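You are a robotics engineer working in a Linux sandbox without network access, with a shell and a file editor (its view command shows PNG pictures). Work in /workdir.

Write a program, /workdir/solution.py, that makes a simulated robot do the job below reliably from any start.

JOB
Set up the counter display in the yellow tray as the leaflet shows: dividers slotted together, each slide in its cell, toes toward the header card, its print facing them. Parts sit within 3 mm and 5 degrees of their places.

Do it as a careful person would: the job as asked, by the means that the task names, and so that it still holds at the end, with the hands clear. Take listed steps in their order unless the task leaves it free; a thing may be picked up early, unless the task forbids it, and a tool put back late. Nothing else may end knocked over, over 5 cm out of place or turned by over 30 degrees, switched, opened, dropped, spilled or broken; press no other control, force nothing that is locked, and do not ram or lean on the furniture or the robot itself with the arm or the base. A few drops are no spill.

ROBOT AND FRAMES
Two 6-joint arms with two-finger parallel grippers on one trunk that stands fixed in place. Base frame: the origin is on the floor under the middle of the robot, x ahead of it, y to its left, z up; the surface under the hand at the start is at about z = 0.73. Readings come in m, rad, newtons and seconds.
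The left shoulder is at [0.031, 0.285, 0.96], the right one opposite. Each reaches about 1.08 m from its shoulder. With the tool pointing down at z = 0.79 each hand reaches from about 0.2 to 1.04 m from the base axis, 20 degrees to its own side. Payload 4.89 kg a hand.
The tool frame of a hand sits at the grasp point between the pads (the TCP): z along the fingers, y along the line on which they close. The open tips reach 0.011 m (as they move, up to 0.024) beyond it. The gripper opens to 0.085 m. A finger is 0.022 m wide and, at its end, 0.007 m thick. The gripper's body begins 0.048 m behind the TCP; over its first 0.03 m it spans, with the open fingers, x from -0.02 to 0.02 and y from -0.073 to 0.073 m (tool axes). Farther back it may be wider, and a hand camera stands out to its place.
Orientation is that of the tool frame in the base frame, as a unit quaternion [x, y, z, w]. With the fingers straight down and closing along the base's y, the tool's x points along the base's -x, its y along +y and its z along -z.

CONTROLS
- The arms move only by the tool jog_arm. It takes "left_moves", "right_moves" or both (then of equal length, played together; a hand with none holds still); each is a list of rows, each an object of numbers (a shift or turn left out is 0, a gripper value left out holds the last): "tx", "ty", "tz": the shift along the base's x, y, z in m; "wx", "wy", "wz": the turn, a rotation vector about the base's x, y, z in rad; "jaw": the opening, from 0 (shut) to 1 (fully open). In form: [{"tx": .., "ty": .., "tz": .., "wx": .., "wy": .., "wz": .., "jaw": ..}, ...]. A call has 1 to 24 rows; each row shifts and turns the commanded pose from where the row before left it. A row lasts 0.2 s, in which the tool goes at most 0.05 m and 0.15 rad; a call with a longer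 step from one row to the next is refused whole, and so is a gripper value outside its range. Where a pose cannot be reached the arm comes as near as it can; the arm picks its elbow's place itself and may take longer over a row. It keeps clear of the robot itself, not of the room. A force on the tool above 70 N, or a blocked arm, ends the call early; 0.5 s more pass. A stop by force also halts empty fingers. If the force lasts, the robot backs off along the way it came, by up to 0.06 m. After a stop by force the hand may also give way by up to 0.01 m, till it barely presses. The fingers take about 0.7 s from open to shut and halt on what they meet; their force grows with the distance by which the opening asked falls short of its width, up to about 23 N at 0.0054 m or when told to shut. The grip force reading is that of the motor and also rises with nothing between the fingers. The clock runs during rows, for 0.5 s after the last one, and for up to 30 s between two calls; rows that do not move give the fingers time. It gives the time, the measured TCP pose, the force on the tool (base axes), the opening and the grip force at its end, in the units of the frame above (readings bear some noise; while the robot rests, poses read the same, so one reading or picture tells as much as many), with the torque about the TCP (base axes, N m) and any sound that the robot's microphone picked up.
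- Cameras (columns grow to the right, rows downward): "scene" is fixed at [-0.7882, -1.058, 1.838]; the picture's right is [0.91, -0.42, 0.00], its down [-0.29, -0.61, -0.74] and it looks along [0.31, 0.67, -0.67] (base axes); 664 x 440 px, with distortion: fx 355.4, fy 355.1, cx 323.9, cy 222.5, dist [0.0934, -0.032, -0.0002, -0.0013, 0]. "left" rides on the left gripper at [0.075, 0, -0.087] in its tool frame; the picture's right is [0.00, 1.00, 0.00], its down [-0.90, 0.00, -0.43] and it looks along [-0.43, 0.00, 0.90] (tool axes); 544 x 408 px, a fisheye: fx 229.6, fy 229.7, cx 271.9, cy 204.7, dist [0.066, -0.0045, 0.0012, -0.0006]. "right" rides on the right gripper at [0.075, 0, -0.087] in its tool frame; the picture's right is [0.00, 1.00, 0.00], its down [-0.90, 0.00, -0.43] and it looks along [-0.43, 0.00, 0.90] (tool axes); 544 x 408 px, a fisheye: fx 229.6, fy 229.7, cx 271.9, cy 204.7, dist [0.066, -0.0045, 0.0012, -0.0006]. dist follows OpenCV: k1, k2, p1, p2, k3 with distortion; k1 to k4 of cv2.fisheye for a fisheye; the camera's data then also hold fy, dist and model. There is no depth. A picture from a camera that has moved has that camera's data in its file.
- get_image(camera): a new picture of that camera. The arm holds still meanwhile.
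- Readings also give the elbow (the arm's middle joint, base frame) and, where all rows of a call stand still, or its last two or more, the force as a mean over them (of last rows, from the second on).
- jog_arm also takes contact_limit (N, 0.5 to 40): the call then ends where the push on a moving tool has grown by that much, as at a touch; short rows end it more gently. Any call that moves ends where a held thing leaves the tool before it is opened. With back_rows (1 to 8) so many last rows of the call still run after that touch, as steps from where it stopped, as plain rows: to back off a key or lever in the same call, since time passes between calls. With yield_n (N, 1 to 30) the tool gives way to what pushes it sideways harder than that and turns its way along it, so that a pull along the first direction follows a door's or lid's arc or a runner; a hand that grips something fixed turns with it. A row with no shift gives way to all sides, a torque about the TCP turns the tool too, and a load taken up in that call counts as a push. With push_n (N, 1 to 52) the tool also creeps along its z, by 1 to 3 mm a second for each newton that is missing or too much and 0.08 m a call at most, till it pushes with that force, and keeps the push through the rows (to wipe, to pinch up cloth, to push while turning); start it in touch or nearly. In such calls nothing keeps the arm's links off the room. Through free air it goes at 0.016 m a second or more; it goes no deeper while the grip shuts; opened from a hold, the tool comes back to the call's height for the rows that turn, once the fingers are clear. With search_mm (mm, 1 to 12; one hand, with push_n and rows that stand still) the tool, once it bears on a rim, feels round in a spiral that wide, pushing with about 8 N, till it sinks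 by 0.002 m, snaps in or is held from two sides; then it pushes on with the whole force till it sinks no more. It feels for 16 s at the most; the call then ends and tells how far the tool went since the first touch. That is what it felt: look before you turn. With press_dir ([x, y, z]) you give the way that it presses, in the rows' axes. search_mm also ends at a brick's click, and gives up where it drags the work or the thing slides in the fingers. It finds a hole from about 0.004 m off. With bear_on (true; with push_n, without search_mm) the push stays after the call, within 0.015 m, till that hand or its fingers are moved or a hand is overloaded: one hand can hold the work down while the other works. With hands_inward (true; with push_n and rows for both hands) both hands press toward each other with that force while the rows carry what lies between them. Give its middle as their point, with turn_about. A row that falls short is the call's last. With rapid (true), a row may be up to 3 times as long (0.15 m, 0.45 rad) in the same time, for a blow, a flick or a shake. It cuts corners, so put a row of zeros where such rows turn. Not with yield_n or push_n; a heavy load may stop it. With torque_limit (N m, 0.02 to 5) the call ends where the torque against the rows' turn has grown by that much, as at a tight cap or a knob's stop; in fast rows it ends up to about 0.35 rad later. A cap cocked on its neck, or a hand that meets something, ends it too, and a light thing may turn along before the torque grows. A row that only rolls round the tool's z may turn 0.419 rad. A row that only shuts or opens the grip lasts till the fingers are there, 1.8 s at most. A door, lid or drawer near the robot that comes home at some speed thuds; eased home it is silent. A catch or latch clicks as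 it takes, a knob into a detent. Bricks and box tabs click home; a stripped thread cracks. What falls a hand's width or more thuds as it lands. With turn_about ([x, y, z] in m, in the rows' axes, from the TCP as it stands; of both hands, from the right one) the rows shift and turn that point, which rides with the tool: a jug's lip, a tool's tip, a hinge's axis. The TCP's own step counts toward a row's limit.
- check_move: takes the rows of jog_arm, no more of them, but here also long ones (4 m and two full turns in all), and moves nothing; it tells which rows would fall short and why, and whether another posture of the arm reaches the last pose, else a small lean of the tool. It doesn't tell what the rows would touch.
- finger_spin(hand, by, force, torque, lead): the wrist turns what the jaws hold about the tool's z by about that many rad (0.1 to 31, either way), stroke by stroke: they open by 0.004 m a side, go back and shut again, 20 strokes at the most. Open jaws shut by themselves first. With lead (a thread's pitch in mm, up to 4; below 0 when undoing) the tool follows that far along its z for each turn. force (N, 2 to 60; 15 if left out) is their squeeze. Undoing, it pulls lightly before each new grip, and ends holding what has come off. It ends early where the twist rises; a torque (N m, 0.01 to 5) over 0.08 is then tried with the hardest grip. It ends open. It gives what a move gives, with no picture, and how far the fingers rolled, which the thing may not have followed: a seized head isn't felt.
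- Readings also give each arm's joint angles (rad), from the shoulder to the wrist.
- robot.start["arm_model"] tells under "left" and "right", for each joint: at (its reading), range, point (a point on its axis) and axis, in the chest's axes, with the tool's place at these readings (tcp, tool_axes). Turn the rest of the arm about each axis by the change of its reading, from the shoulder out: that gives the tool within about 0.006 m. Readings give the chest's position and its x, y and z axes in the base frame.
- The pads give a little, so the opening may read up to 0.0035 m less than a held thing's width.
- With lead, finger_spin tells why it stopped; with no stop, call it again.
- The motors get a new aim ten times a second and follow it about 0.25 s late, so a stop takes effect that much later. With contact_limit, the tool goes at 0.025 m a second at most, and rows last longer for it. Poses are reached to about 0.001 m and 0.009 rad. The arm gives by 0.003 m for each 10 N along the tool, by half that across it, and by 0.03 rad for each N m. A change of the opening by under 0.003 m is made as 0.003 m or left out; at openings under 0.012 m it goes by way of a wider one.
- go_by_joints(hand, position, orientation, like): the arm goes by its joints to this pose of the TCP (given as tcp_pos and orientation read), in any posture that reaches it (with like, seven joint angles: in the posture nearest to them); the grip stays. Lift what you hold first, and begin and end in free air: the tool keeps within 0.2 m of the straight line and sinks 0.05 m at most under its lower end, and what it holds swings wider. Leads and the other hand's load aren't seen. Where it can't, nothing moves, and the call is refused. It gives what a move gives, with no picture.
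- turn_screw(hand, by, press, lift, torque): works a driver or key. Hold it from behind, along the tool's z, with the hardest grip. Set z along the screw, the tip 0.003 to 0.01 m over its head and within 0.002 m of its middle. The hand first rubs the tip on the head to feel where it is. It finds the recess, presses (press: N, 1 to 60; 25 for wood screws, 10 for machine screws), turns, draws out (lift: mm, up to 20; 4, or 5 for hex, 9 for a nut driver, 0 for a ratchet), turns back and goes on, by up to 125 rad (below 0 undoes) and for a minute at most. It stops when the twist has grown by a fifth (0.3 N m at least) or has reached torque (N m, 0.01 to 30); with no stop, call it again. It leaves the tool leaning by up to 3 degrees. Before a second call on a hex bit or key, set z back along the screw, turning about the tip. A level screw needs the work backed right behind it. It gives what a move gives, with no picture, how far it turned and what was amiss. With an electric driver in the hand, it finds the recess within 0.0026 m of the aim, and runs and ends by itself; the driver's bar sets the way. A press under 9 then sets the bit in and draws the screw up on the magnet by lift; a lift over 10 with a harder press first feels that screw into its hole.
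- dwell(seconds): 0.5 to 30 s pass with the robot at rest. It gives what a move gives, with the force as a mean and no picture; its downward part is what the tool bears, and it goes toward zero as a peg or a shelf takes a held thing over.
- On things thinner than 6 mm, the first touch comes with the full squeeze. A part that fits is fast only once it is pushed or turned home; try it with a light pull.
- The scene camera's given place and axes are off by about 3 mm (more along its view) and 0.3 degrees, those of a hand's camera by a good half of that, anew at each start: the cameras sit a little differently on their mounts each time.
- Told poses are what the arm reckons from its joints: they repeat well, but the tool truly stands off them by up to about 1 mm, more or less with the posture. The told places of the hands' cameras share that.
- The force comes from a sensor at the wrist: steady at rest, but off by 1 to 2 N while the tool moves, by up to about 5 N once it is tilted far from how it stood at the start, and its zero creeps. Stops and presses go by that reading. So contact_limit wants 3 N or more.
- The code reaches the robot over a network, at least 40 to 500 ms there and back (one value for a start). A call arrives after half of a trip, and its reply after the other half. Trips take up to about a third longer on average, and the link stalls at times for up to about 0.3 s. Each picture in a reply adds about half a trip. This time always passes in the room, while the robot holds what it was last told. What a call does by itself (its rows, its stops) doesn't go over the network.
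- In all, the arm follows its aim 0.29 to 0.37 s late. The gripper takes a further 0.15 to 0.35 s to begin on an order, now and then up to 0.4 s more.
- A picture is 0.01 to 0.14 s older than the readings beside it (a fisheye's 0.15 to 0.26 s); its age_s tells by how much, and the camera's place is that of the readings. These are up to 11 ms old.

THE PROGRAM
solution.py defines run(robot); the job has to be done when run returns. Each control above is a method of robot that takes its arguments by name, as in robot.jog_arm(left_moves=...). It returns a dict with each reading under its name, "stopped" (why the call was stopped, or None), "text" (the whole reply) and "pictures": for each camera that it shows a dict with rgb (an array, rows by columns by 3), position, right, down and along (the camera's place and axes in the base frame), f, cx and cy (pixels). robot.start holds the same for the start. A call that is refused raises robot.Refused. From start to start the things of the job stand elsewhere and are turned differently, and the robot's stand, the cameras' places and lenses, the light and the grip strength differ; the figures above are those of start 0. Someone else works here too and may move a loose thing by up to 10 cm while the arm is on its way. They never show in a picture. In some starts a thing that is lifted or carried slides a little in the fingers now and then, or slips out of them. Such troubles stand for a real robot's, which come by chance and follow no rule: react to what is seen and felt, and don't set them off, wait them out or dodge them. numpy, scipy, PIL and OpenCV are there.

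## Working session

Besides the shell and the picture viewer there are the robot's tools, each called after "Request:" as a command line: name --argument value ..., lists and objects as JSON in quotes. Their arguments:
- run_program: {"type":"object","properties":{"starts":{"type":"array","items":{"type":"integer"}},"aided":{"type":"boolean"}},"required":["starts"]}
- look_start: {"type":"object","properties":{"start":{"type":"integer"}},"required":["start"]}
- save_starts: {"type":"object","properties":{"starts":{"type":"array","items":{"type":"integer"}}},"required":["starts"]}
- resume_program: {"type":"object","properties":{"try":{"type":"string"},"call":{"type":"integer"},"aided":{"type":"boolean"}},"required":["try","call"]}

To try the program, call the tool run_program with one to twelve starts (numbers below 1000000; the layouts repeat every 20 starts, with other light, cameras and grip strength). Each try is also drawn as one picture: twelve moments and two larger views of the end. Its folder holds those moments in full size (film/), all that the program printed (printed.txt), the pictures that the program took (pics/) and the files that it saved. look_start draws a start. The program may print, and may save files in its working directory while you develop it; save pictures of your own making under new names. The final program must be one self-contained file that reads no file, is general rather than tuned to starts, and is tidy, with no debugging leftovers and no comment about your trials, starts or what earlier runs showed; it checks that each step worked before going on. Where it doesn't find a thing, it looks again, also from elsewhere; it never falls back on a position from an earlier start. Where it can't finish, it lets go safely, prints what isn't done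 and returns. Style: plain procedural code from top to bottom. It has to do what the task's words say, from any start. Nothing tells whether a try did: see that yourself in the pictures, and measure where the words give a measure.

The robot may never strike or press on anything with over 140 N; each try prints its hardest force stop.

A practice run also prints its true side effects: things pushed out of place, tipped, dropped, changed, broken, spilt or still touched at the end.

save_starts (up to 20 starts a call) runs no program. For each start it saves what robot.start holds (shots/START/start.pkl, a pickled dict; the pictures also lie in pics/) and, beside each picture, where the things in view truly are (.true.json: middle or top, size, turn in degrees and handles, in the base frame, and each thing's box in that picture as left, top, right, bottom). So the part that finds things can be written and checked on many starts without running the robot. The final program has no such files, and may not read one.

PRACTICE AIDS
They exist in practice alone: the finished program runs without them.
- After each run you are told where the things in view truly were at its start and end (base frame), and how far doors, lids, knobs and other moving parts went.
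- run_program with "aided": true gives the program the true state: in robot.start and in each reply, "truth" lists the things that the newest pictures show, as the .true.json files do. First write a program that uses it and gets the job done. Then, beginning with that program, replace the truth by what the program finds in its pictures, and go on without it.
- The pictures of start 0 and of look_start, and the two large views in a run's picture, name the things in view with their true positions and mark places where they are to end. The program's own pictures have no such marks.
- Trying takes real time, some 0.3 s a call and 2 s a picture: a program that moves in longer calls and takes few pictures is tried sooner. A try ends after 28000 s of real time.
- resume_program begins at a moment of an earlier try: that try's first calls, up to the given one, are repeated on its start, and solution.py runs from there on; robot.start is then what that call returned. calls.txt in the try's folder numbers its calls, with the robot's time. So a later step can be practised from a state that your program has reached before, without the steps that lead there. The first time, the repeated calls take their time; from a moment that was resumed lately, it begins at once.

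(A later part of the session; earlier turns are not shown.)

Request:
run_program --starts '[13,17,9,2]' --aided true

```text
start 13: the program ran to its end; ended at 1100 s after 461 calls; force stops 0; side effects: none; picture: runs/012_start13/film.png
truly, at the start (base frame, m): display tray middle [0.833, 0.092, 0.756], turned 89.0 degrees; three-slot divider middle [0.822, 0.356, 0.755], turned 4.0 degrees; one-slot divider middle [0.82, 0.394, 0.755], turned 4.0 degrees; one-slot divider middle [0.824, 0.318, 0.755], turned 4.0 degrees; one-slot divider middle [0.827, 0.28, 0.755], turned 4.0 degrees; header card middle [0.817, 0.429, 0.805], turned 4.0 degrees; blue slide middle [0.894, -0.189, 0.752], turned -91.0 degrees; blue slide middle [0.685, -0.278, 0.752], turned -93.0 degrees; pink slide middle [0.89, -0.364, 0.752], turned -96.0 degrees; pink slide middle [0.689, -0.103, 0.752], turned -84.0 degrees; orange slide middle [0.707, -0.38, 0.752], turned -59.0 degrees; orange slide middle [0.863, -0.115, 0.752], turned -94.0 degrees; green slide middle [0.684, -0.187, 0.752], turned -98.0 degrees; green slide middle [0.838, -0.273, 0.752], turned -94.0 degrees; card stand middle [0.822, 0.356, 0.741], turned -86.0 degrees; yellow sole layer middle [0.705, 0.644, 0.745], turned -90.0 degrees
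truly, at the end (base frame, m): display tray middle [0.751, 0.091, 0.756], turned 90.0 degrees; three-slot divider middle [0.753, 0.091, 0.751], turned -90.0 degrees; one-slot divider middle [0.753, 0.024, 0.751], turned 0.0 degrees; one-slot divider middle [0.752, 0.091, 0.751], turned 0.0 degrees; one-slot divider middle [0.754, 0.158, 0.751], turned 0.0 degrees; header card middle [0.817, 0.422, 0.805], turned 4.0 degrees; blue slide middle [0.68, -0.01, 0.756], turned 90.0 degrees; blue slide middle [0.68, 0.057, 0.756], turned 90.0 degrees; pink slide middle [0.68, 0.125, 0.756], turned 91.0 degrees; pink slide middle [0.681, 0.191, 0.756], turned 90.0 degrees; orange slide middle [0.826, -0.009, 0.756], turned 91.0 degrees; orange slide middle [0.826, 0.056, 0.756], turned 89.0 degrees; green slide middle [0.684, -0.187, 0.752], turned -98.0 degrees; green slide middle [0.806, 0.112, 0.779], turned 128.0 degrees; yellow sole layer middle [0.705, 0.644, 0.745], turned -90.0 degrees
203 Trying again: the right hand did not get to its place (stopped in row 24 (right hand): the held thing left the tool; the commanded pose is now the measured one).
237 Trying again: the pink slide is not where it was.
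298 Trying again: the orange slide was not seen in the fingers.
354 Trying again: the tray is out of reach.
400 Trying again: the tray is out of reach.
438 Trying again: the right hand did not get to its place (stopped in row 24 (right hand): the held thing left the tool; the commanded pose is now the measured one).
448 Trying again: the green slide lies so that it cannot be taken.
459 Stopped: the green slide lies so that it cannot be taken. Not done: a slide (green), a slide (green), checking the slides, the header card, putting the tray back, the last check.
461 END real 1755 s, sim 1100 s, calls 461, looks 123

start 17: the program ran to its end; ended at 692 s after 303 calls; force stops 0; side effects: none; picture: runs/012_start17/film.png
truly, at the start (base frame, m): display tray middle [0.84, 0.006, 0.756], turned -89.0 degrees; three-slot divider middle [0.77, 0.31, 0.755], turned -18.0 degrees; one-slot divider middle [0.781, 0.346, 0.755], turned -18.0 degrees; one-slot divider middle [0.758, 0.274, 0.755], turned -18.0 degrees; one-slot divider middle [0.747, 0.238, 0.755], turned -18.0 degrees; header card middle [0.792, 0.38, 0.805], turned -18.0 degrees; blue slide middle [0.92, -0.295, 0.752], turned -92.0 degrees; blue slide middle [0.717, -0.379, 0.752], turned -93.0 degrees; pink slide middle [0.966, -0.482, 0.752], turned -91.0 degrees; pink slide middle [0.701, -0.203, 0.752], turned -92.0 degrees; orange slide middle [0.72, -0.464, 0.752], turned -91.0 degrees; orange slide middle [0.934, -0.217, 0.752], turned -88.0 degrees; green slide middle [0.7, -0.296, 0.752], turned -95.0 degrees; green slide middle [0.892, -0.375, 0.752], turned -91.0 degrees; card stand middle [0.77, 0.31, 0.741], turned -108.0 degrees
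truly, at the end (base frame, m): display tray middle [0.763, 0.006, 0.756], turned -89.0 degrees; three-slot divider middle [0.761, 0.006, 0.751], turned -89.0 degrees; one-slot divider middle [0.76, 0.072, 0.751], turned 1.0 degrees; one-slot divider middle [0.761, 0.006, 0.751], turned 1.0 degrees; one-slot divider middle [0.762, -0.062, 0.751], turned 1.0 degrees; header card middle [0.791, 0.378, 0.805], turned -17.0 degrees; blue slide middle [0.834, 0.108, 0.756], turned -89.0 degrees; blue slide middle [0.834, 0.041, 0.756], turned -90.0 degrees; pink slide middle [0.835, -0.027, 0.756], turned -89.0 degrees; pink slide middle [0.836, -0.094, 0.756], turned -89.0 degrees; orange slide middle [0.686, 0.104, 0.756], turned -90.0 degrees; orange slide middle [0.688, 0.038, 0.756], turned -90.0 degrees; green slide middle [0.688, -0.029, 0.756], turned -89.0 degrees; green slide middle [0.691, -0.096, 0.756], turned -90.0 degrees; yellow sole layer middle [0.705, 0.544, 0.745], turned -90.0 degrees; black sole layer middle [0.705, 0.632, 0.745], turned -90.0 degrees
278 Trying again: the header card is out of reach.
284 Trying again: the header card is out of reach.
290 Trying again: the header card is out of reach.
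296 Trying again: the header card is out of reach.
302 Stopped: the header card is out of reach. Not done: the header card, putting the tray back, the last check.
303 END real 1121 s, sim 692 s, calls 303, looks 85

start 9: the program ran to its end; ended at 634 s after 300 calls; force stops 0; side effects: none; picture: runs/012_start9/film.png
truly, at the start (base frame, m): display tray middle [0.705, -0.006, 0.756], turned -93.0 degrees; three-slot divider middle [0.768, 0.305, 0.755], turned -12.0 degrees; one-slot divider middle [0.776, 0.342, 0.755], turned -12.0 degrees; one-slot divider middle [0.76, 0.268, 0.755], turned -12.0 degrees; one-slot divider middle [0.752, 0.23, 0.755], turned -12.0 degrees; header card middle [0.783, 0.376, 0.805], turned -12.0 degrees; blue slide middle [0.777, -0.291, 0.752], turned -97.0 degrees; blue slide middle [0.639, -0.385, 0.752], turned -77.0 degrees; pink slide middle [0.778, -0.503, 0.752], turned 86.0 degrees; pink slide middle [0.615, -0.203, 0.752], turned -90.0 degrees; orange slide middle [0.571, -0.487, 0.752], turned 106.0 degrees; orange slide middle [0.77, -0.208, 0.752], turned -87.0 degrees; green slide middle [0.621, -0.298, 0.752], turned -89.0 degrees; green slide middle [0.891, -0.414, 0.752], turned 102.0 degrees; card stand middle [0.768, 0.305, 0.741], turned -102.0 degrees; yellow sole layer middle [0.605, 0.544, 0.745], turned -90.0 degrees
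truly, at the end (base frame, m): display tray middle [0.701, -0.005, 0.756], turned -92.0 degrees; three-slot divider middle [0.699, -0.005, 0.751], turned -92.0 degrees; one-slot divider middle [0.701, 0.063, 0.751], turned -2.0 degrees; one-slot divider middle [0.699, -0.005, 0.751], turned -2.0 degrees; one-slot divider middle [0.696, -0.071, 0.751], turned -2.0 degrees; header card middle [0.85, -0.01, 0.801], turned -92.0 degrees; blue slide middle [0.776, 0.093, 0.756], turned -92.0 degrees; blue slide middle [0.773, 0.026, 0.756], turned -93.0 degrees; pink slide middle [0.771, -0.042, 0.756], turned -93.0 degrees; pink slide middle [0.768, -0.108, 0.756], turned -93.0 degrees; orange slide middle [0.63, 0.098, 0.756], turned -93.0 degrees; orange slide middle [0.627, 0.032, 0.756], turned -93.0 degrees; green slide middle [0.625, -0.036, 0.756], turned -92.0 degrees; green slide middle [0.621, -0.103, 0.756], turned -92.0 degrees; yellow sole layer middle [0.605, 0.544, 0.745], turned -90.0 degrees; black sole layer middle [0.605, 0.632, 0.745], turned -90.0 degrees
300 END real 1074 s, sim 634 s, calls 300, looks 82

start 2: the program ran to its end; ended at 1091 s after 440 calls; force stops 0; side effects: none; picture: runs/012_start2/film.png
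truly, at the start (base frame, m): display tray middle [0.775, -0.012, 0.756], turned -91.0 degrees; three-slot divider middle [0.796, 0.304, 0.755], turned 27.0 degrees; one-slot divider middle [0.779, 0.337, 0.755], turned 27.0 degrees; one-slot divider middle [0.814, 0.27, 0.755], turned 27.0 degrees; one-slot divider middle [0.831, 0.236, 0.755], turned 27.0 degrees; header card middle [0.763, 0.368, 0.805], turned 27.0 degrees; blue slide middle [0.86, -0.285, 0.752], turned -88.0 degrees; blue slide middle [0.675, -0.372, 0.752], turned -84.0 degrees; pink slide middle [0.867, -0.465, 0.752], turned -97.0 degrees; pink slide middle [0.707, -0.202, 0.752], turned -88.0 degrees; orange slide middle [0.702, -0.476, 0.752], turned -103.0 degrees; orange slide middle [0.912, -0.207, 0.752], turned -90.0 degrees; green slide middle [0.69, -0.286, 0.752], turned -95.0 degrees; green slide middle [0.903, -0.376, 0.752], turned -80.0 degrees; card stand middle [0.796, 0.304, 0.741], turned -63.0 degrees; yellow sole layer middle [0.705, 0.544, 0.745], turned -90.0 degrees
truly, at the end (base frame, m): display tray middle [0.781, -0.011, 0.756], turned -92.0 degrees; three-slot divider middle [0.778, -0.011, 0.751], turned -92.0 degrees; one-slot divider middle [0.781, 0.056, 0.751], turned -2.0 degrees; one-slot divider middle [0.778, -0.011, 0.751], turned -2.0 degrees; one-slot divider middle [0.775, -0.078, 0.751], turned -2.0 degrees; header card middle [0.93, -0.017, 0.801], turned -92.0 degrees; blue slide middle [0.855, 0.087, 0.756], turned -92.0 degrees; blue slide middle [0.853, 0.019, 0.756], turned -94.0 degrees; pink slide middle [0.851, -0.049, 0.756], turned -92.0 degrees; pink slide middle [0.847, -0.115, 0.756], turned -94.0 degrees; orange slide middle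 [0.709, 0.091, 0.756], turned -92.0 degrees; orange slide middle [0.707, 0.024, 0.756], turned -93.0 degrees; green slide middle [0.705, -0.042, 0.756], turned -93.0 degrees; green slide middle [0.702, -0.108, 0.756], turned -94.0 degrees; yellow sole layer middle [0.705, 0.544, 0.745], turned -90.0 degrees; black sole layer middle [0.705, 0.632, 0.745], turned -90.0 degrees
218 Trying again: the orange slide did not enter its cell.
234 Trying again: the right hand did not get to its place (stopped in row 14 (right hand): the held thing left the tool; the commanded pose is now the measured one).
270 Trying again: the right hand did not get to its place (stopped in row 18 (right hand): the held thing left the tool; the commanded pose is now the measured one).
283 Trying again: the fingers met something above the slide.
401 Trying again: the header card is out of reach.
440 END real 1753 s, sim 1090 s, calls 440, looks 118
```

```bash
cd /workdir && ls && ls runs | tail -30 && wc -l src/*.py && cat src/a_head.py src/b_vision.py
```

```text
dev
mk.sh
pics
runs
shots
solution.py
src
start0
tab.py
002_start1
003_start0
004_start0
005_start0
006_start0
007_start0
008_start0
009_start0
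010_start0
011_start13
011_start17
011_start9
012_start13
012_start17
012_start2
012_start9
  111 src/a_head.py
  197 src/b_vision.py
  120 src/c_cards.py
  111 src/d_slides.py
  130 src/e_arms.py
   76 src/f_tray.py
  167 src/g_cards.py
  213 src/h_slides.py
   61 src/i_run.py
 1186 total
"""Set up the counter display: four dividers, eight slides and the header card, in the leaflet's order."""
from types import SimpleNamespace

import cv2
import numpy as np
from scipy.ndimage import label
from scipy.optimize import least_squares
from scipy.spatial.transform import Rotation

# Lengths are in m and angles in degrees. A pose is a 4 x 4 matrix in the base frame.
TABLE = 0.73
X, Y, Z = np.eye(3)
CAMERA = np.array([0.075, 0.0, -0.087])     # a hand's camera in its tool frame
JAW_SPAN = 0.085
SIDE = {"left": 1, "right": -1}
OTHER = {"left": "right", "right": "left"}
TRIES = 5
SPARE = 0.012                               # stretch that an arm keeps in hand

# Tray frame: on the table under the tray's middle, x toward the header slot.
TRAY_X, TRAY_Y = 0.1535, 0.1395
WALL, LINER = 0.003, 0.004
FLOOR, RIM, BACK_RIM = 0.004, 0.040, 0.052
CROSS_X, SLOT_X = -0.002, 0.1485
CELL_X, CELL_Y = 0.146, 0.067               # pitch of the cells

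# Card frames: in the middle of the lower edge, x along the card. The header's print faces -y.
CARD, SLOT = 0.003, 0.004
DIVIDER_HIGH, HEADER_HIGH = 0.034, 0.135
LENGTH = {"cross": 0.272, "long": 0.296, "header": 0.270}

# Stand frame: on the table under the stand's middle, x along its cards, y toward the header.
STAND_X, STAND_Y, STAND_BASE, STAND_RAIL = 0.105, 0.096, 0.008, 0.022
STAND_END = ((STAND_X, STAND_RAIL), (0.110, STAND_BASE), (0.110, 0.0))     # x and z of its end's corners
STAND_SLOTS, HEADER_SLOT = (-0.076, -0.038, 0.0, 0.038), 0.076

# Slide frame: under the middle of the sole, x toward the toes.
STRAP, STRAP_LONG = 0.0135, 0.0476          # x of the strap's middle, and its length
SLIDE_OPEN, SLIDE_SHUT = 0.066, 0.034
CARRY = 0.066                               # height of a carried slide above the table
# For each colour: its hues, and the mix of red, green and blue that sets it off from grey and yellow.
HUES = {"blue": (190, 230), "pink": (315, 355), "orange": (15, 38), "green": (95, 150)}
TINT = {"blue": (-1, 0, 1), "pink": (1, -1.5, 0.5), "orange": (1.3, -1.4, 0.1), "green": (-0.8, 1.1, -0.3)}
# The pen strokes (mm; right, down, right, down ...) of the word on a slide's heel.
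WORDS = {"left": ((-9.4, -2.7, -9.4, 2.7, -6.0, 2.7), (-0.9, -2.7, -4.1, -2.7, -4.1, 2.7, -0.9, 2.7), (-4.1, 0, -1.1, 0),
                  (4.6, -2.7, 1.4, -2.7, 1.4, 2.7), (1.4, 0, 4.4, 0), (5.8, -2.7, 10.2, -2.7), (8.0, -2.7, 8.0, 2.7)),
         "right": ((-10.1, 1.9, -10.1, -2.4, -8.2, -2.4, -7.6, -1.3, -8.3, -0.2, -10.1, -0.2), (-8.5, -0.2, -7.3, 1.9),
                   (-5.6, -2.4, -5.6, 1.9), (-0.6, -2.2, -2.6, -2.4, -3.8, -1.1, -3.8, 0.8, -2.6, 1.9, -0.6, 1.7, -0.6, 0),
                   (1.3, -2.4, 1.3, 1.9), (1.3, -0.3, 4.4, -0.3), (4.4, -2.4, 4.4, 1.9), (6.1, -2.4, 10.0, -2.4),
                   (8.1, -2.4, 8.1, 1.9))}
YELLOW, BROWN, WHITE, LIGHT, ANY = (0.5, 0.5, -1), (1, 0, -1), (0, 0, 1), (0.5, 0.5, 0), (0, 0, 0)


class Trouble(Exception):
    """A step that could not be done."""


# ---------------------------------------------------------------- poses

def pose(at=(0, 0, 0), yaw=0.0, pitch=0.0, roll=0.0):
    matrix = np.eye(4)
    matrix[:3, :3] = Rotation.from_euler("ZYX", [yaw, pitch, roll], degrees=True).as_matrix()
    matrix[:3, 3] = at
    return matrix


HEADER_PLACE = pose((SLOT_X, 0, FLOOR), -90)


def step_pose(step):
    """The pose given by a shift and a rotation vector (rad)."""
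    matrix = np.eye(4)
    matrix[:3, :3] = Rotation.from_rotvec(step[3:]).as_matrix()
    matrix[:3, 3] = step[:3]
    return matrix


def tool(at, yaw=0.0, lean=0.0):
    """A tool pose: fingers down, closing along y, camera toward -x; lean brings the wrist toward -x."""
    return pose(at, yaw) @ pose(pitch=180 - lean)


def shifted(frame, by):
    return pose(by) @ frame


def inverse(frame):
    return np.linalg.inv(frame)


def placed(frame, points):
    return np.asarray(points, float) @ frame[:3, :3].T + frame[:3, 3]


def yaw_of(frame):
    return np.degrees(np.arctan2(frame[1, 0], frame[0, 0]))


def tilt_of(frame):
    return np.degrees(np.arccos(np.clip(frame[2, 2], -1, 1)))


def gap(one, other):
    """Distance and angle between two poses."""
    turn = Rotation.from_matrix(one[:3, :3].T @ other[:3, :3]).magnitude()
    return np.linalg.norm(one[:3, 3] - other[:3, 3]), np.degrees(turn)


def wrapped(angle):
    return (angle + 180) % 360 - 180


# ---------------------------------------------------------------- pictures

def make_view(picture, mount):
    """A picture with its camera pose, a white balance and a mask of the pixels that show the room."""
    told = np.eye(4)
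    told[:3, :3] = np.column_stack([picture["right"], picture["down"], picture["along"]])
    told[:3, :3] = Rotation.from_matrix(told[:3, :3]).as_matrix()
    told[:3, 3] = picture["position"]
    rgb = np.asarray(picture["rgb"], np.float32)
    smooth = cv2.GaussianBlur(rgb, (0, 0), 1.0)
    high, low = smooth.max(2), smooth.min(2)
    bright = np.percentile(high, 90)
    grey = (high - low < 0.2 * high) & (high > 0.5 * bright) & (high < 250)
    white = np.median(smooth[grey], axis=0) if grey.sum() > 500 else np.ones(3, np.float32)
    dark = cv2.morphologyEx((high < 0.3 * bright).astype(np.uint8), cv2.MORPH_OPEN, np.ones((5, 5), np.uint8))
    return {"rgb": rgb * (white.mean() / white / bright).astype(np.float32), "told": told,
            "pose": told @ step_pose(mount), "clear": 1 - cv2.dilate(dark, np.ones((9, 9), np.uint8)),
            "focal": np.array([picture["f"], picture["fy"]]), "centre": np.array([picture["cx"], picture["cy"]]),
            "lens": np.asarray(picture["dist"], float)}


def project(view, points):
    local = (np.asarray(points, float) - view["pose"][:3, 3]) @ view["pose"][:3, :3]
    radius = np.hypot(local[..., 0], local[..., 1]) + 1e-12
    angle = np.arctan2(radius, local[..., 2])
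    bent = angle * np.polyval(np.r_[view["lens"][::-1], 1.0], np.minimum(angle, 1.5) ** 2)
    return view["centre"] + view["focal"] * local[..., :2] * (bent / radius)[..., None]


def sample(image, pixels):
    """The image's values at an array of pixels; 0 outside."""
    grid = np.asarray(pixels, np.float32).reshape(len(pixels), -1, 2)
    values = cv2.remap(image, grid, None, cv2.INTER_NEAREST if image.dtype == np.uint8 else cv2.INTER_LINEAR)
    return values.reshape(pixels.shape[:-1] + image.shape[2:])


def plan_view(view, frame, half_x, half_y, cell):
    """The picture as it falls on the xy plane of a frame (rows along x), its mask, and the points."""
    x, y = np.meshgrid(np.arange(-half_x, half_x + cell / 2, cell), np.arange(-half_y, half_y + cell / 2, cell),
                       indexing="ij")
    points = placed(frame, np.stack([x, y, np.zeros_like(x)], -1))
    pixels = project(view, points)
    return sample(view["rgb"], pixels), sample(view["clear"], pixels) > 0, points


def hue_and_saturation(rgb):
    hsv = cv2.cvtColor(cv2.GaussianBlur(rgb, (0, 0), 0.8), cv2.COLOR_RGB2HSV)
    return hsv[..., 0], hsv[..., 1]


def blobs(mask, least):
    """The connected parts of a mask that have at least so many cells, largest first."""
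    count, labels, stats, _ = cv2.connectedComponentsWithStats(mask.astype(np.uint8))
    order = sorted(range(1, count), key=lambda k: -stats[k, cv2.CC_STAT_AREA])
    return [labels == k for k in order if stats[k, cv2.CC_STAT_AREA] >= least]


# ---------------------------------------------------------------- fitting models to edges
# A model is an array of edge points; each has its place, the edge's direction, the direction
# toward its brighter side, and the mix of red, green and blue in which that side is brighter
# (with the mix ANY, every change of colour counts).

def edge(start, end, toward, mix, spacing=0.006):
    start, end = np.array(start, float), np.array(end, float)
    length = np.linalg.norm(end - start)
    count = max(1, int(length / spacing))
    return np.array([[start + (end - start) * (k + 0.5) / count, (end - start) / length, toward, mix]
                     for k in range(count)], float)


def find_edges(view, frame, model, reach):
    """Searches across each model edge. Gives the pixel found, the normal there, its contrast, and
    whether the place is in sight at all."""
    points = placed(frame, model[:, 0])
    pixels = project(view, points)
    along = project(view, points + 1e-3 * model[:, 1] @ frame[:3, :3].T) - pixels
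    along /= np.linalg.norm(along, axis=1, keepdims=True) + 1e-12
    across = along[:, ::-1] * [1, -1]
    toward = project(view, points + 1e-3 * model[:, 2] @ frame[:3, :3].T) - pixels
    across *= np.sign(np.sum(across * toward, axis=1, keepdims=True))
    offsets = np.arange(-reach - 1.5, reach + 1.51, 0.25)
    grid = (pixels[:, None, None] + offsets[:, None, None] * across[:, None, None]
            + np.arange(-2, 3)[:, None] * along[:, None, None])
    profile = sample(view["rgb"], grid).mean(axis=2)
    change, middle = profile[:, 6:] - profile[:, :-6], offsets[3:-3]
    rise = np.where(model[:, 3].any(axis=1, keepdims=True), np.einsum("nsc,nc->ns", change, model[:, 3]),
                    np.linalg.norm(change, axis=2) / 2)
    peak = np.zeros(rise.shape, bool)
    peak[:, 3:-3] = (rise[:, 3:-3] >= rise[:, 2:-4]) & (rise[:, 3:-3] > rise[:, 4:-2])
    best = np.clip(np.argmax(np.where(peak, rise, 0) / (1 + (middle / reach) ** 2), axis=1), 3, len(middle) - 4)
    rows = np.arange(len(model))
    before, top, after = rise[rows, best - 3], rise[rows, best], rise[rows, best + 3]
    offset = middle[best] + np.clip(0.375 * (after - before) / np.maximum(2 * top - before - after, 1e-6), -0.4, 0.4)
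    found = pixels + offset[:, None] * across
    in_sight = sample(view["clear"], pixels[:, None] + np.array([-2.0, 2.0])[:, None] * across[:, None]).all(axis=1)
    return found, across, np.where(peak[rows, best] & in_sight, top, 0), in_sight


def agreement(view, frame, model):
    """The share of a model's visible edge points that lie on an edge in the picture."""
    model = model(view, frame) if callable(model) else model
    found, across, contrast, in_sight = find_edges(view, frame, model, 2)
    miss = np.sum((project(view, placed(frame, model[:, 0])) - found) * across, axis=1)
    return np.sum((np.abs(miss) < 1.2) & (contrast > 0.025)) / max(in_sight.sum(), 25)


def fit(arrange, spread, reaches):
    """Finds the parameters (zero at first, with this spread) for which the models lie on the pictures' edges.
    arrange(parameters) lists (view, frame, model); a model may be a function of view and frame."""
    spread = np.asarray(spread, float)
    scaled = np.zeros(len(spread))
    for reach in reaches:
        scene = arrange(scaled * spread)
        models = [model(view, frame) if callable(model) else model for view, frame, model in scene]
        finds = [find_edges(view, frame, model, reach) for (view, frame, _), model in zip(scene, models)]
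        weight = np.clip((np.concatenate([found[2] for found in finds]) - 0.015) / 0.06, 0, 1)

        def cost(values):
            miss = np.concatenate([np.sum((project(view, placed(frame, model[:, 0])) - found[0]) * found[1], axis=1)
                                   for (view, frame, _), model, found in zip(arrange(values * spread), models, finds)])
            return np.r_[weight * np.sign(miss) * np.sqrt(np.log1p((miss / max(0.4, reach / 5)) ** 2)), values]

        scaled = least_squares(cost, scaled, max_nfev=25, xtol=1e-5, ftol=1e-5).x
    return scaled * spread


def fit_pose(views, frame, model, spread, reaches=(6, 4, 2, 2)):
    """Fits one model; gives its pose and agreement. The spread holds shifts and turns in its frame; 0 fixes one."""
    spread = np.r_[spread[:3], np.radians(spread[3:])]
    free = np.eye(6)[spread > 0]
    values = fit(lambda v: [(view, frame @ step_pose(v @ free), model) for view in views], spread[spread > 0], reaches)
    frame = frame @ step_pose(values @ free)
    return frame, np.mean([agreement(view, frame, model) for view in views])


def best_of(fits):
    return max(fits, key=lambda found: found[1], default=(None, 0))


def flat(shift, turn):
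    """The spread of a thing that lies on a level surface."""
    return np.array([shift, shift, 0, 0, 0, turn])


# ---------------------------------------------------------------- the tray

def tray_model():
    inner_y, inner_front, inner_back = TRAY_Y - WALL - LINER, WALL + LINER - TRAY_X, TRAY_X - WALL - 2 * LINER
    edges = []
    for side in (1, -1):
        edges.append(edge((-0.148, side * TRAY_Y, RIM), (0.135, side * TRAY_Y, RIM), -side * Y, YELLOW))
        for a, b in ((-0.142, -0.012), (0.008, 0.138)):
            edges.append(edge((a, side * inner_y, RIM), (b, side * inner_y, RIM), side * Y, LIGHT))
        for a, b in ((0.01 * side, 0.058 * side), (0.076 * side, 0.128 * side)):
            edges.append(edge((inner_front, a, RIM), (inner_front, b, RIM), -X, LIGHT))
            edges.append(edge((inner_back, a, RIM), (inner_back, b, RIM), X, LIGHT))
    edges.append(edge((-TRAY_X, -0.134, RIM), (-TRAY_X, 0.134, RIM), X, YELLOW))
    edges.append(edge((TRAY_X, -0.134, BACK_RIM), (TRAY_X, 0.134, BACK_RIM), -X, YELLOW))
    edges.append(edge((TRAY_X - WALL, -0.134, BACK_RIM), (TRAY_X - WALL, 0.134, BACK_RIM), X, LIGHT))
    return np.concatenate(edges)


def fit_tray(view, guess, reaches=(6, 4, 2, 2)):
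    """The tray's pose near a guess, and the lesser agreement of its lengthwise and its crosswise edges."""
    model = tray_model()
    tray, _ = fit_pose([view], guess, model, flat(0.01, 3), reaches)
    lengthwise = np.abs(model[:, 1, 0]) > 0.5
    return tray, min(agreement(view, tray, model[lengthwise]), agreement(view, tray, model[~lengthwise]))


def search_tray(view):
    """The tray's pose from a picture that shows all or most of it, or None."""
    cell = 0.003
    rgb, clear, points = plan_view(view, pose((0.7, 0.0, TABLE + RIM)), 0.45, 0.6, cell)
    hue, saturation = hue_and_saturation(rgb)
    yellow = ((hue > 39) & (hue < 68) & (saturation > 0.3) & clear).astype(np.uint8)
    yellow = cv2.morphologyEx(yellow, cv2.MORPH_CLOSE, np.ones((7, 7), np.uint8))
    for blob in blobs(yellow, 0.02 / cell ** 2)[:1]:
        middle, _, angle = cv2.minAreaRect(points[blob][:, :2].astype(np.float32))
        fits = [fit_tray(view, pose((*middle, TABLE), angle + turn), (14, 8, 4, 2)) for turn in (0, 90, 180, 270)]
        tray, share = best_of(fits)
        if share > 0.55:
            return tray
    return None


def fit_mount(views, tray):
    """How a camera really sits on its hand, from pictures of the tray taken with the hand turned about."""
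    model = tray_model()

    def arrange(values):
        frame = tray @ pose((values[0], values[1], 0), values[2])
        return [(dict(view, pose=view["told"] @ step_pose(values[3:])), frame, model) for view in views]

    values = fit(arrange, [0.01, 0.01, 3] + [0.002] * 3 + [0.003] * 3, (12, 8, 4, 2, 2))
    return values[3:], arrange(values)[0][1], min(agreement(*part) for part in arrange(values))
```

```bash
cd /workdir && cat src/c_cards.py src/d_slides.py
```

```text
# ---------------------------------------------------------------- the cards and their stand

def top_model(half, y=0.0, z=DIVIDER_HIGH):
    """The white upper edge of a divider."""
    return np.concatenate([edge((-half, y + side * CARD / 2, z), (half, y + side * CARD / 2, z), -side * Y, WHITE)
                           for side in (1, -1)])


def card_model(kind):
    """The outline of a card, and of its slots, that a camera sees from above and to one side."""
    half, high = LENGTH[kind] / 2, HEADER_HIGH if kind == "header" else DIVIDER_HIGH

    def outline(view, frame):
        camera = placed(inverse(frame), view["pose"][:3, 3])
        near = np.sign(camera[1]) * CARD / 2
        edges = [edge((0.004 - half, near, 0), (half - 0.004, near, 0), Z, ANY),
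                 edge((0.004 - half, -near, high), (half - 0.004, -near, high), -Z, ANY)]
        for end in (half, -half):
            y = -near if (camera[0] - end) * end > 0 else near
            edges.append(edge((end, y, 0.003), (end, y, high - 0.003), -X * np.sign(end), ANY, 0.003))
        low, top = (0.003, 0.015) if kind == "long" else (0.019, 0.029)
        for slot in {"cross": (-CELL_Y, 0, CELL_Y), "long": (0,), "header": ()}[kind]:
            for side in (1, -1):
                x = slot + side * SLOT / 2
                y = -near if (camera[0] - x) * side < 0 else near
                edges.append(edge((x, y, low), (x, y, top), -side * X, YELLOW, 0.002))
        return np.concatenate(edges)

    return outline


def stand_model(slots):
    """The stand with dividers in these slots."""
    tops = [top_model(0.1, y, STAND_BASE + DIVIDER_HIGH) for y in slots]

    def outline(view, frame):
        x, y, z = placed(inverse(frame), view["pose"][:3, 3])
        low = 0 if y < -STAND_Y else STAND_BASE
        edges = [edge((-0.08, -STAND_Y, low), (0.08, -STAND_Y, low), Y, BROWN, 0.004)]
        for side in (1, -1):
            out, high = max(STAND_END, key=lambda corner: (corner[0] - side * x) / (z - corner[1]))
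            edges += [edge((side * out, slot + 0.01, high), (side * out, slot + 0.028, high), -side * X, BROWN, 0.003)
                      for slot in STAND_SLOTS]
        return np.concatenate(edges + tops)

    return outline


def is_brown(rgb):
    hue, saturation = hue_and_saturation(rgb)
    return (hue > 15) & (hue < 42) & (saturation > 0.25) & (saturation < 0.7)


def header_share(view, header):
    """How much of this place looks as the header card should: blue in front, brown behind."""
    rgb, clear, _ = plan_view(view, header @ pose((0, 0, 0.09), roll=90), 0.12, 0.025, 0.005)
    hue, saturation = hue_and_saturation(rgb)
    in_front = placed(inverse(header), view["pose"][:3, 3])[1] < 0
    right = (hue > 195) & (hue < 245) & (saturation > 0.3) if in_front else is_brown(rgb)
    return np.sum(right & clear) / max(clear.sum(), 100)


def in_stand(slot):
    return pose((0, slot, STAND_BASE))


def search_stand(view, slots):
    """The pose of the stand, with the header card and with dividers in these slots, or None."""
    cell, size = 0.004, 81
    below = view["pose"][:2, 3] + 0.2 * view["pose"][:2, 2]
    rgb, clear, points = plan_view(view, pose((*below, TABLE + STAND_BASE + DIVIDER_HIGH)), 0.4, 0.4, cell)
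    base = plan_view(view, pose((*below, TABLE + STAND_RAIL)), 0.4, 0.4, cell)[0]
    brown = (is_brown(base) & clear).astype(np.float32)
    ridge = cv2.morphologyEx(rgb[..., 2], cv2.MORPH_TOPHAT, np.ones((5, 5), np.uint8))
    ridge = cv2.GaussianBlur(np.clip(ridge / 0.2, 0, 1) * cv2.dilate(brown, np.ones((7, 7), np.uint8)), (0, 0), 0.8)
    x, y = (np.indices((size, size)) - size // 2) * cell
    guesses = []
    for yaw in range(0, 180, 4):
        along, across, _ = np.moveaxis(placed(pose(yaw=-yaw), np.dstack([x, y, 0 * x])), -1, 0)
        inside = (np.abs(along) < STAND_X) & (np.abs(across) < 0.085)
        around = (np.abs(along) < 0.13) & (np.abs(across) < 0.11) & ~inside
        filled = cv2.filter2D(brown, -1, np.float32(inside / inside.sum() - 0.5 * around / around.sum()))
        for turn in (1, -1):
            lines = (np.abs(along) < 0.09) & (np.abs(turn * across[..., None] - slots) < cell * 0.7).any(axis=-1)
            score = filled + cv2.filter2D(ridge, -1, np.float32(lines / max(lines.sum(), 1)))
            best = np.unravel_index(np.argmax(score), score.shape)
            guesses.append((score[best], yaw + 90 - 90 * turn, *points[best][:2]))
    starts = [pose((x, y, TABLE), yaw) @ pose(slip * Y) for _, yaw, x, y in sorted(guesses)[-8:]
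              for slip in (0, -0.038, 0.038)]
    fits = [fit_pose([view], start, stand_model(slots), flat(0.015, 4), (10, 6, 3, 2))
            for start in starts if header_share(view, start @ in_stand(HEADER_SLOT)) > 0.4]
    frame, share = best_of(fits)
    return frame if share > 0.65 else None


def notch_depth(view, card):
    """How much darker a divider's upper edge is where the three-slot one has its outer slots."""
    spots = np.array([[(side * CELL_Y + x, 0, DIVIDER_HIGH) for x in (-0.018, -0.001, 0.001, 0.018)]
                      for side in (1, -1)])
    white = sample(view["rgb"], project(view, placed(card, spots)))[..., 2]
    return np.mean(white[:, [0, 3]]) - np.mean(white[:, [1, 2]])


def seated(view, kind, place):
    """Whether a card is seen standing at this place, at its full depth."""
    if kind == "header":
        card, share = fit_pose([view], place, card_model(kind), [0.002, 0, 0.005, 1, 2, 0])
        return share > 0.55 and gap(card, place)[0] < 0.0025 and abs(card[2, 0]) < 0.02
    far = -np.sign(placed(inverse(place), view["pose"][:3, 3])[1]) * CARD / 2
    lifts = np.arange(-20, 21) * 0.0005
    for side in (1, -1):
        spots = [[(side * x, far, DIVIDER_HIGH + lift) for x in np.linspace(0.02, 0.11, 30)] for lift in lifts]
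        rgb = sample(view["rgb"], project(view, placed(place, spots)))
        yellow = np.median(rgb @ YELLOW / (rgb @ LIGHT + 0.01), axis=1)
        rise = yellow[8:] - yellow[:-8]
        if rise.max() < 0.15 or not -0.002 < lifts[4 + np.argmax(rise)] < 0.004:
            return False
    return True


# ---------------------------------------------------------------- the slides

def slide_parts():
    """The corners of three convex bodies that make up a slide: heel, forefoot and strap."""
    along = np.array([-67, -66, -63.5, -59, -53, -45, -25, -10, 5, 20, 35, 46, 54, 60, 64, 66.2, 67]) / 1000
    half = np.array([0, 7.4, 13.2, 16.8, 19.1, 19.8, 19.6, 20.3, 23.9, 25.5, 25.8, 24.2, 21.2, 17.2, 12.5, 5.3, 0])
    sole = np.array([(x * shrink, side * y * shrink, z) for x, y in zip(along, half / 1000) for side in (1, -1)
                     for z, shrink in ((0.0005, 0.94), (0.006, 1.0), (0.015, 1.01))])
    strap = [(x, wide * np.cos(a), 0.014 + (top - 0.014) * np.sin(a) ** 0.62)
             for x, wide, top in ((-0.0106, 0.022, 0.043), (0.0135, 0.0245, 0.036), (0.037, 0.026, 0.0265))
             for a in np.linspace(0, 3.14, 13)]
    return [sole[sole[:, 0] < -0.005], sole[sole[:, 0] > -0.015], np.array(strap)]


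def slide_model(colour, squash=1.0):
    """The outline that a slide of this colour shows to a camera; a grip on the strap squashes it lengthwise."""
    parts = [(part - STRAP * X) * (squash, 1, 1) + STRAP * X for part in slide_parts()]

    def outline(view, frame):
        pixels = [project(view, placed(frame, part)).astype(np.float32) for part in parts]
        orders = [cv2.convexHull(corners, returnPoints=False)[:, 0] for corners in pixels]
        edges = []
        for k, (part, order) in enumerate(zip(parts, orders)):
            for a, b in zip(part[order], part[np.roll(order, 1)]):
                if np.linalg.norm(a - b) > 1e-4:
                    inward = part.mean(axis=0) - (a + b) / 2
                    edges += [(k, point) for point in edge(a, b, inward / np.linalg.norm(inward), TINT[colour], 0.004)]
        spots = project(view, placed(frame, [point[0] for _, point in edges]))
        return np.array([point for (k, point), spot in zip(edges, spots.tolist())
                         if all(cv2.pointPolygonTest(pixels[j][orders[j]], spot, True) < -0.2
                                for j in range(len(parts)) if j != k)])

    return outline


def fit_slide(view, guess, colour, reaches=(8, 5, 3, 2)):
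    return fit_pose([view], guess, slide_model(colour), flat(0.01, 8), reaches)


def fit_either_way(view, guess, colour):
    """As fit_slide, where it is not known which end is the heel."""
    return best_of(fit_slide(view, guess @ pose(yaw=turn), colour) for turn in (0, 180))


def colour_mask(rgb, colour):
    hue, saturation = hue_and_saturation(rgb)
    return np.uint8((hue > HUES[colour][0]) & (hue < HUES[colour][1]) & (saturation > 0.22))


def search_slides(view, colour):
    """The poses of the slides of this colour that stand on the table or on the tray's floor."""
    cell = 0.003
    rgb, clear, points = plan_view(view, pose((0.7, -0.1, TABLE + 0.02)), 0.45, 0.7, cell)
    mask = cv2.morphologyEx(colour_mask(rgb, colour) * clear, cv2.MORPH_OPEN, np.ones((3, 3), np.uint8))
    groups = []
    for blob in blobs(mask, 0.003 / cell ** 2):
        spots = points[blob][:, :2]
        if len(spots) < 0.011 / cell ** 2:
            groups.append(spots)
        elif len(spots) < 0.022 / cell ** 2:
            offsets = (spots - spots.mean(axis=0)) @ np.linalg.eigh(np.cov(spots.T))[1]
            groups += [spots[side * offset > 0] for offset in offsets.T for side in (1, -1)]
    fits = []
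    for spots in groups:
        axis = np.linalg.eigh(np.cov(spots.T))[1][:, 1]
        guess = pose((*spots.mean(axis=0), TABLE), np.degrees(np.arctan2(axis[1], axis[0])))
        fits.append(fit_either_way(view, guess, colour))
    return [slide for slide, share in sorted(fits, key=lambda found: -found[1]) if share > 0.6]


def search_stray(views, colour, near, others):
    """The pose, however tilted, of the slide that these pictures show near a point, or None. The
    space that has its colour in all pictures, less that of the other slides, tells where to start."""
    across, up = np.arange(-0.16, 0.16, 0.004), np.arange(0, 0.12, 0.004)
    grid = np.stack(np.meshgrid(across, across, up, indexing="ij"), -1) + (near[0], near[1], TABLE)
    solid = np.all([sample(colour_mask(view["rgb"], colour), project(view, grid)) for view in views], axis=0)
    for other in others:
        x, y, z = np.moveaxis(placed(inverse(other), grid), -1, 0)
        solid &= (np.abs(x) > 0.07) | (np.abs(y) > 0.03) | (z > np.where(x < -0.02, 0.03, 0.045))
    labels, count = label(solid)
    bodies = [grid[labels == k + 1] for k in range(count) if np.sum(labels == k + 1) > 300]
    for body in sorted(bodies, key=lambda body: np.linalg.norm((body.mean(axis=0) - near)[:2]))[:2]:
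        axis = np.linalg.eigh(np.cov(body.T))[1][:, 2]
        yaw, pitch = np.degrees([np.arctan2(axis[1], axis[0]), -np.arcsin(axis[2])])
        starts = [pose(body.mean(axis=0), yaw, pitch, roll) @ pose(yaw=turn) @ pose((-0.003, 0, -0.016))
                  for roll in range(0, 360, 45) for turn in (0, 180)]
        fits = [fit_pose(views, start, slide_model(colour), [0.01] * 3 + [25, 10, 10], (12, 7, 4)) for start in starts]
        slide, share = fit_pose(views, best_of(fits)[0], slide_model(colour), [0.005] * 3 + [10, 5, 5])
        if share > 0.5:
            return slide
    return None


def word_scores(view, slide):
    """How well each foot's word matches the print on a slide's heel."""
    cell = 0.00025
    grey = plan_view(view, slide @ pose((-0.053, 0, 0.015), 180), 0.0065, 0.0135, cell)[0].mean(axis=2)

    def relief(image):
        return cv2.GaussianBlur(image, (0, 0), 1.5) - cv2.GaussianBlur(image, (0, 0), 6)

    scores = {}
    for foot, strokes in WORDS.items():
        ink = np.zeros(grey.shape, np.uint8)
        lines = [np.int32(16 * (np.reshape(stroke, (-1, 2)) / 1000 + (0.0135, 0.0065)) / cell) for stroke in strokes]
        cv2.polylines(ink, lines, False, 255, 4, cv2.LINE_AA, 4)
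        word = relief(-cv2.GaussianBlur(np.float32(ink), (0, 0), 1.5))[10:-10, 12:-12]
        scores[foot] = cv2.matchTemplate(relief(grey), word, cv2.TM_CCOEFF_NORMED).max()
    return scores
```

```bash
cd /workdir && cat src/e_arms.py src/f_tray.py
```

```text
# ---------------------------------------------------------------- moving and looking
# The work's state w holds the robot, its newest readings and what has been found.

def note(w, reply):
    for hand in SIDE:
        w.at[hand] = pose(reply[hand + "_tcp_pos"])
        w.at[hand][:3, :3] = Rotation.from_quat(reply[hand + "_orientation"]).as_matrix()
        w.width[hand] = reply[hand + "_grip_width"]
        if w.holds[hand]:
            w.last_held[hand] = w.at[hand][:3, 3]
        w.holds[hand] = w.width[hand] > 0.001 and reply[hand + "_finger_force"] > 2


def jog(w, hand, steps, opening=None, **options):
    """Plays steps (shift and rotation vector) and lets the arm settle. Tells why it stopped early, if it did."""
    rows = [dict(zip(("tx", "ty", "tz", "wx", "wy", "wz"), map(float, step))) for step in steps]
    rows += [{"tz": 0.0} for _ in range(2)]
    if opening is not None:
        rows[0]["jaw"] = float(opening / JAW_SPAN)
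    for first in range(0, len(rows), 24):
        reply = w.robot.jog_arm(**{hand + "_moves": rows[first:first + 24]}, **options)
        note(w, reply)
        if reply["stopped"]:
            return reply["stopped"]
    return None


def heading(frame):
    """The yaw of a tool pose."""
    return np.degrees(np.arctan2(-frame[0, 1], frame[1, 1]))


def between(start, end, part):
    """A tool pose part of the way to another; the yaw never passes the wrist's dead end at 180 degrees."""
    spin = heading(end) - heading(start)
    rest = Rotation.from_matrix((pose(yaw=-spin) @ end @ inverse(start))[:3, :3]).as_rotvec()
    frame = pose(yaw=spin * part) @ step_pose(np.r_[0, 0, 0, rest * part]) @ start
    frame[:3, 3] = start[:3, 3] + part * (end[:3, 3] - start[:3, 3])
    return frame


def steps_to(start, end, pace):
    """Even steps between two tool poses."""
    turn = np.radians(2 * gap(start, between(start, end, 0.5))[1])
    count = int(max(gap(start, end)[0] / pace, turn / min(0.13, pace * 5))) + 1
    frames = [between(start, end, part) for part in np.linspace(0, 1, count + 1)]
    return [np.r_[after[:3, 3] - before[:3, 3], Rotation.from_matrix((after @ inverse(before))[:3, :3]).as_rotvec()]
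            for before, after in zip(frames, frames[1:])]


def move(w, hand, *targets, pace=0.04, opening=None, **options):
    """Moves the tool through these poses; it is a trouble if it does not get there."""
    route = [w.at[hand], *targets]
    steps = [step for start, end in zip(route, route[1:]) for step in steps_to(start, end, pace)]
    stopped = jog(w, hand, steps, opening, **options)
    distance, angle = gap(w.at[hand], targets[-1])
    if stopped or distance > 0.005 or angle > 2:
        raise Trouble(f"the {hand} hand did not get to its place ({stopped or 'out of reach'})")


def feel(w, hand, target, force=4, pace=0.004):
    """Moves the tool gently toward a pose until it touches. Gives the distance that is left."""
    jog(w, hand, steps_to(w.at[hand], target, pace), contact_limit=force)
    return gap(w.at[hand], target)[0]


def set_jaws(w, hand, opening):
    jog(w, hand, [np.zeros(6)], opening)


def slack(hand, target):
    """How much farther the arm could stretch than it must for this tool pose."""
    wrist = target[:3, 3] - 0.242 * target[:3, 2] - (0.06, 0.42 * SIDE[hand], 0.96)
    azimuth = np.arctan2(wrist[1], wrist[0]) + SIDE[hand] * np.arcsin(0.127 / max(np.hypot(*wrist[:2]), 0.2))
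    ahead = np.array([np.cos(azimuth), np.sin(azimuth), 0])
    link = np.cross(target[:3, 2], np.cross(Z, ahead))
    joint = wrist - 0.1 * link / np.linalg.norm(link)
    return 0.817 - np.hypot(joint @ ahead, joint[2])


def within_reach(hand, target):
    """The pose itself, or one nearer to the arm if it is too far away."""
    toward = np.array([0.06 - target[0, 3], 0.42 * SIDE[hand] - target[1, 3], 0])
    while slack(hand, target) < SPARE:
        target = shifted(target, 0.005 * toward / np.linalg.norm(toward))
    return target


def raised(frame, height):
    return shifted(frame, max(0, height - frame[2, 3]) * Z)


def travel(w, hand, target, height=TABLE + 0.19, **options):
    """Goes up to this height, across, and down to the target."""
    start, end = raised(w.at[hand], height), raised(target, height)
    parts = np.linspace(0, 1, 2 + int(abs(heading(end) - heading(start)) / 30))
    clear = [raised(w.at[hand], min(height, w.at[hand][2, 3] + 0.06))]
    move(w, hand, *clear, *[within_reach(hand, between(start, end, part)) for part in parts], target, **options)


def park(w, hand):
    place = tool((0.45, 0.45 * SIDE[hand], TABLE + 0.27))
    if gap(w.at[hand], place)[0] > 0.01:
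        travel(w, hand, place)


def camera_at(at, yaw=0.0, lean=0.0):
    """The tool pose that puts the hand's camera at this point."""
    return tool(at, yaw, lean) @ pose(-CAMERA)


def look(w, hand):
    return make_view(w.robot.get_image(camera=hand)["pictures"][hand], w.mount[hand])


def look_from(w, hand, target, height=TABLE + 0.19):
    travel(w, hand, within_reach(hand, target), height, opening=None if w.holds[hand] else JAW_SPAN)
    return look(w, hand)


def facing(frame):
    """The frame, turned half round if need be so that its x points away from the robot."""
    return frame if frame[0, 0] >= 0 else frame @ pose(yaw=180)


def camera_over(frame, at, yaw=0.0, lean=0.0):
    """As camera_at, but relative to a thing's frame as the robot faces it."""
    return facing(frame) @ camera_at(at, yaw, lean)


# ---------------------------------------------------------------- finding and shifting the tray

def find_tray(w, hand):
    for x, y in ((0.6, 0.05), (0.7, 0.12), (0.55, -0.05)):
        tray = search_tray(look_from(w, hand, camera_at((x, y, TABLE + 0.4))))
        if tray is not None:
            w.tray = tray
            return
    raise Trouble("the tray was not found")


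def see_tray(w, view):
    tray, share = fit_tray(view, w.tray)
    if share < 0.33:
        raise Trouble("the tray is not where it was")
    w.tray = tray


def calibrate(w, hand):
    """Finds how this hand's camera sits on its mount."""
    park(w, OTHER[hand])
    if w.tray is None:
        find_tray(w, hand)
    places = (((-0.03, 0, 0.30), 0, -10), ((0, -0.03, 0.29), 90, -10),
              ((-0.22, 0, 0.22), 0, 25), ((0, 0.03, 0.29), -90, -10))
    views = [look_from(w, hand, camera_over(w.tray, *place)) for place in places]
    mount, tray, share = fit_mount(views, w.tray)
    if share < 0.65:
        raise Trouble("the pictures of the tray do not agree")
    w.mount[hand], w.tray = mount, tray


def shove_tray(w, distance):
    """Slides the tray away from the robot, or toward it, with two fingertips on its near wall."""
    inside = TRAY_X - WALL - (LINER if w.tray[0, 0] > 0 else 2 * LINER)
    touch = tool((0.011 - inside, 0, 0.031)) if distance < 0 else tool((-TRAY_X - 0.0147, 0, 0.031), lean=25)
    start = shifted(touch, -0.012 * np.sign(distance) * X)
    see_tray(w, look_from(w, "left", facing(w.tray) @ shifted(start, 0.13 * Z)))
    front = facing(w.tray)
    move(w, "left", front @ shifted(start, 0.035 * Z), pace=0.02)
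    if feel(w, "left", front @ start) > 0.004:
        raise Trouble("the fingers met something beside the tray's wall")
    feel(w, "left", front @ shifted(touch, distance * X), 12, 0.003)
    w.tray = shifted(w.tray, front[:3, 0] * (front[:3, 0] @ (w.at["left"] - front @ touch)[:3, 3]))
    w.shoved += distance
    clear = shifted(w.at["left"], front[:3, 0] * -0.008 * np.sign(distance))
    move(w, "left", clear, shifted(clear, 0.04 * Z), pace=0.01)
    see_tray(w, look_from(w, "left", camera_over(w.tray, (-0.03, 0, 0.32), 0, -10)))


def all_in_reach(tray):
    header = tray @ HEADER_PLACE
    cells = [tray @ cell_of(colour, foot) for colour in HUES for foot in SIDE]
    return header_grip([header]) is not None and slide_grip(cells) is not None


def draw_tray_near(w):
    """Draws the tray toward the robot if an arm would not reach all its places."""
    for _ in range(3):
        toward = -facing(w.tray)[:3, 0]
        pulls = [pull for pull in np.arange(0, 0.13, 0.005) if all_in_reach(shifted(w.tray, pull * toward))]
        if not pulls:
            break
        if pulls[0] == 0:
            return
        park(w, "right")
        shove_tray(w, -pulls[0] - 0.005)
    raise Trouble("the tray is out of reach")


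def put_tray_back(w):
    if w.shoved < -0.02:
        park(w, "right")
        shove_tray(w, -w.shoved)
```

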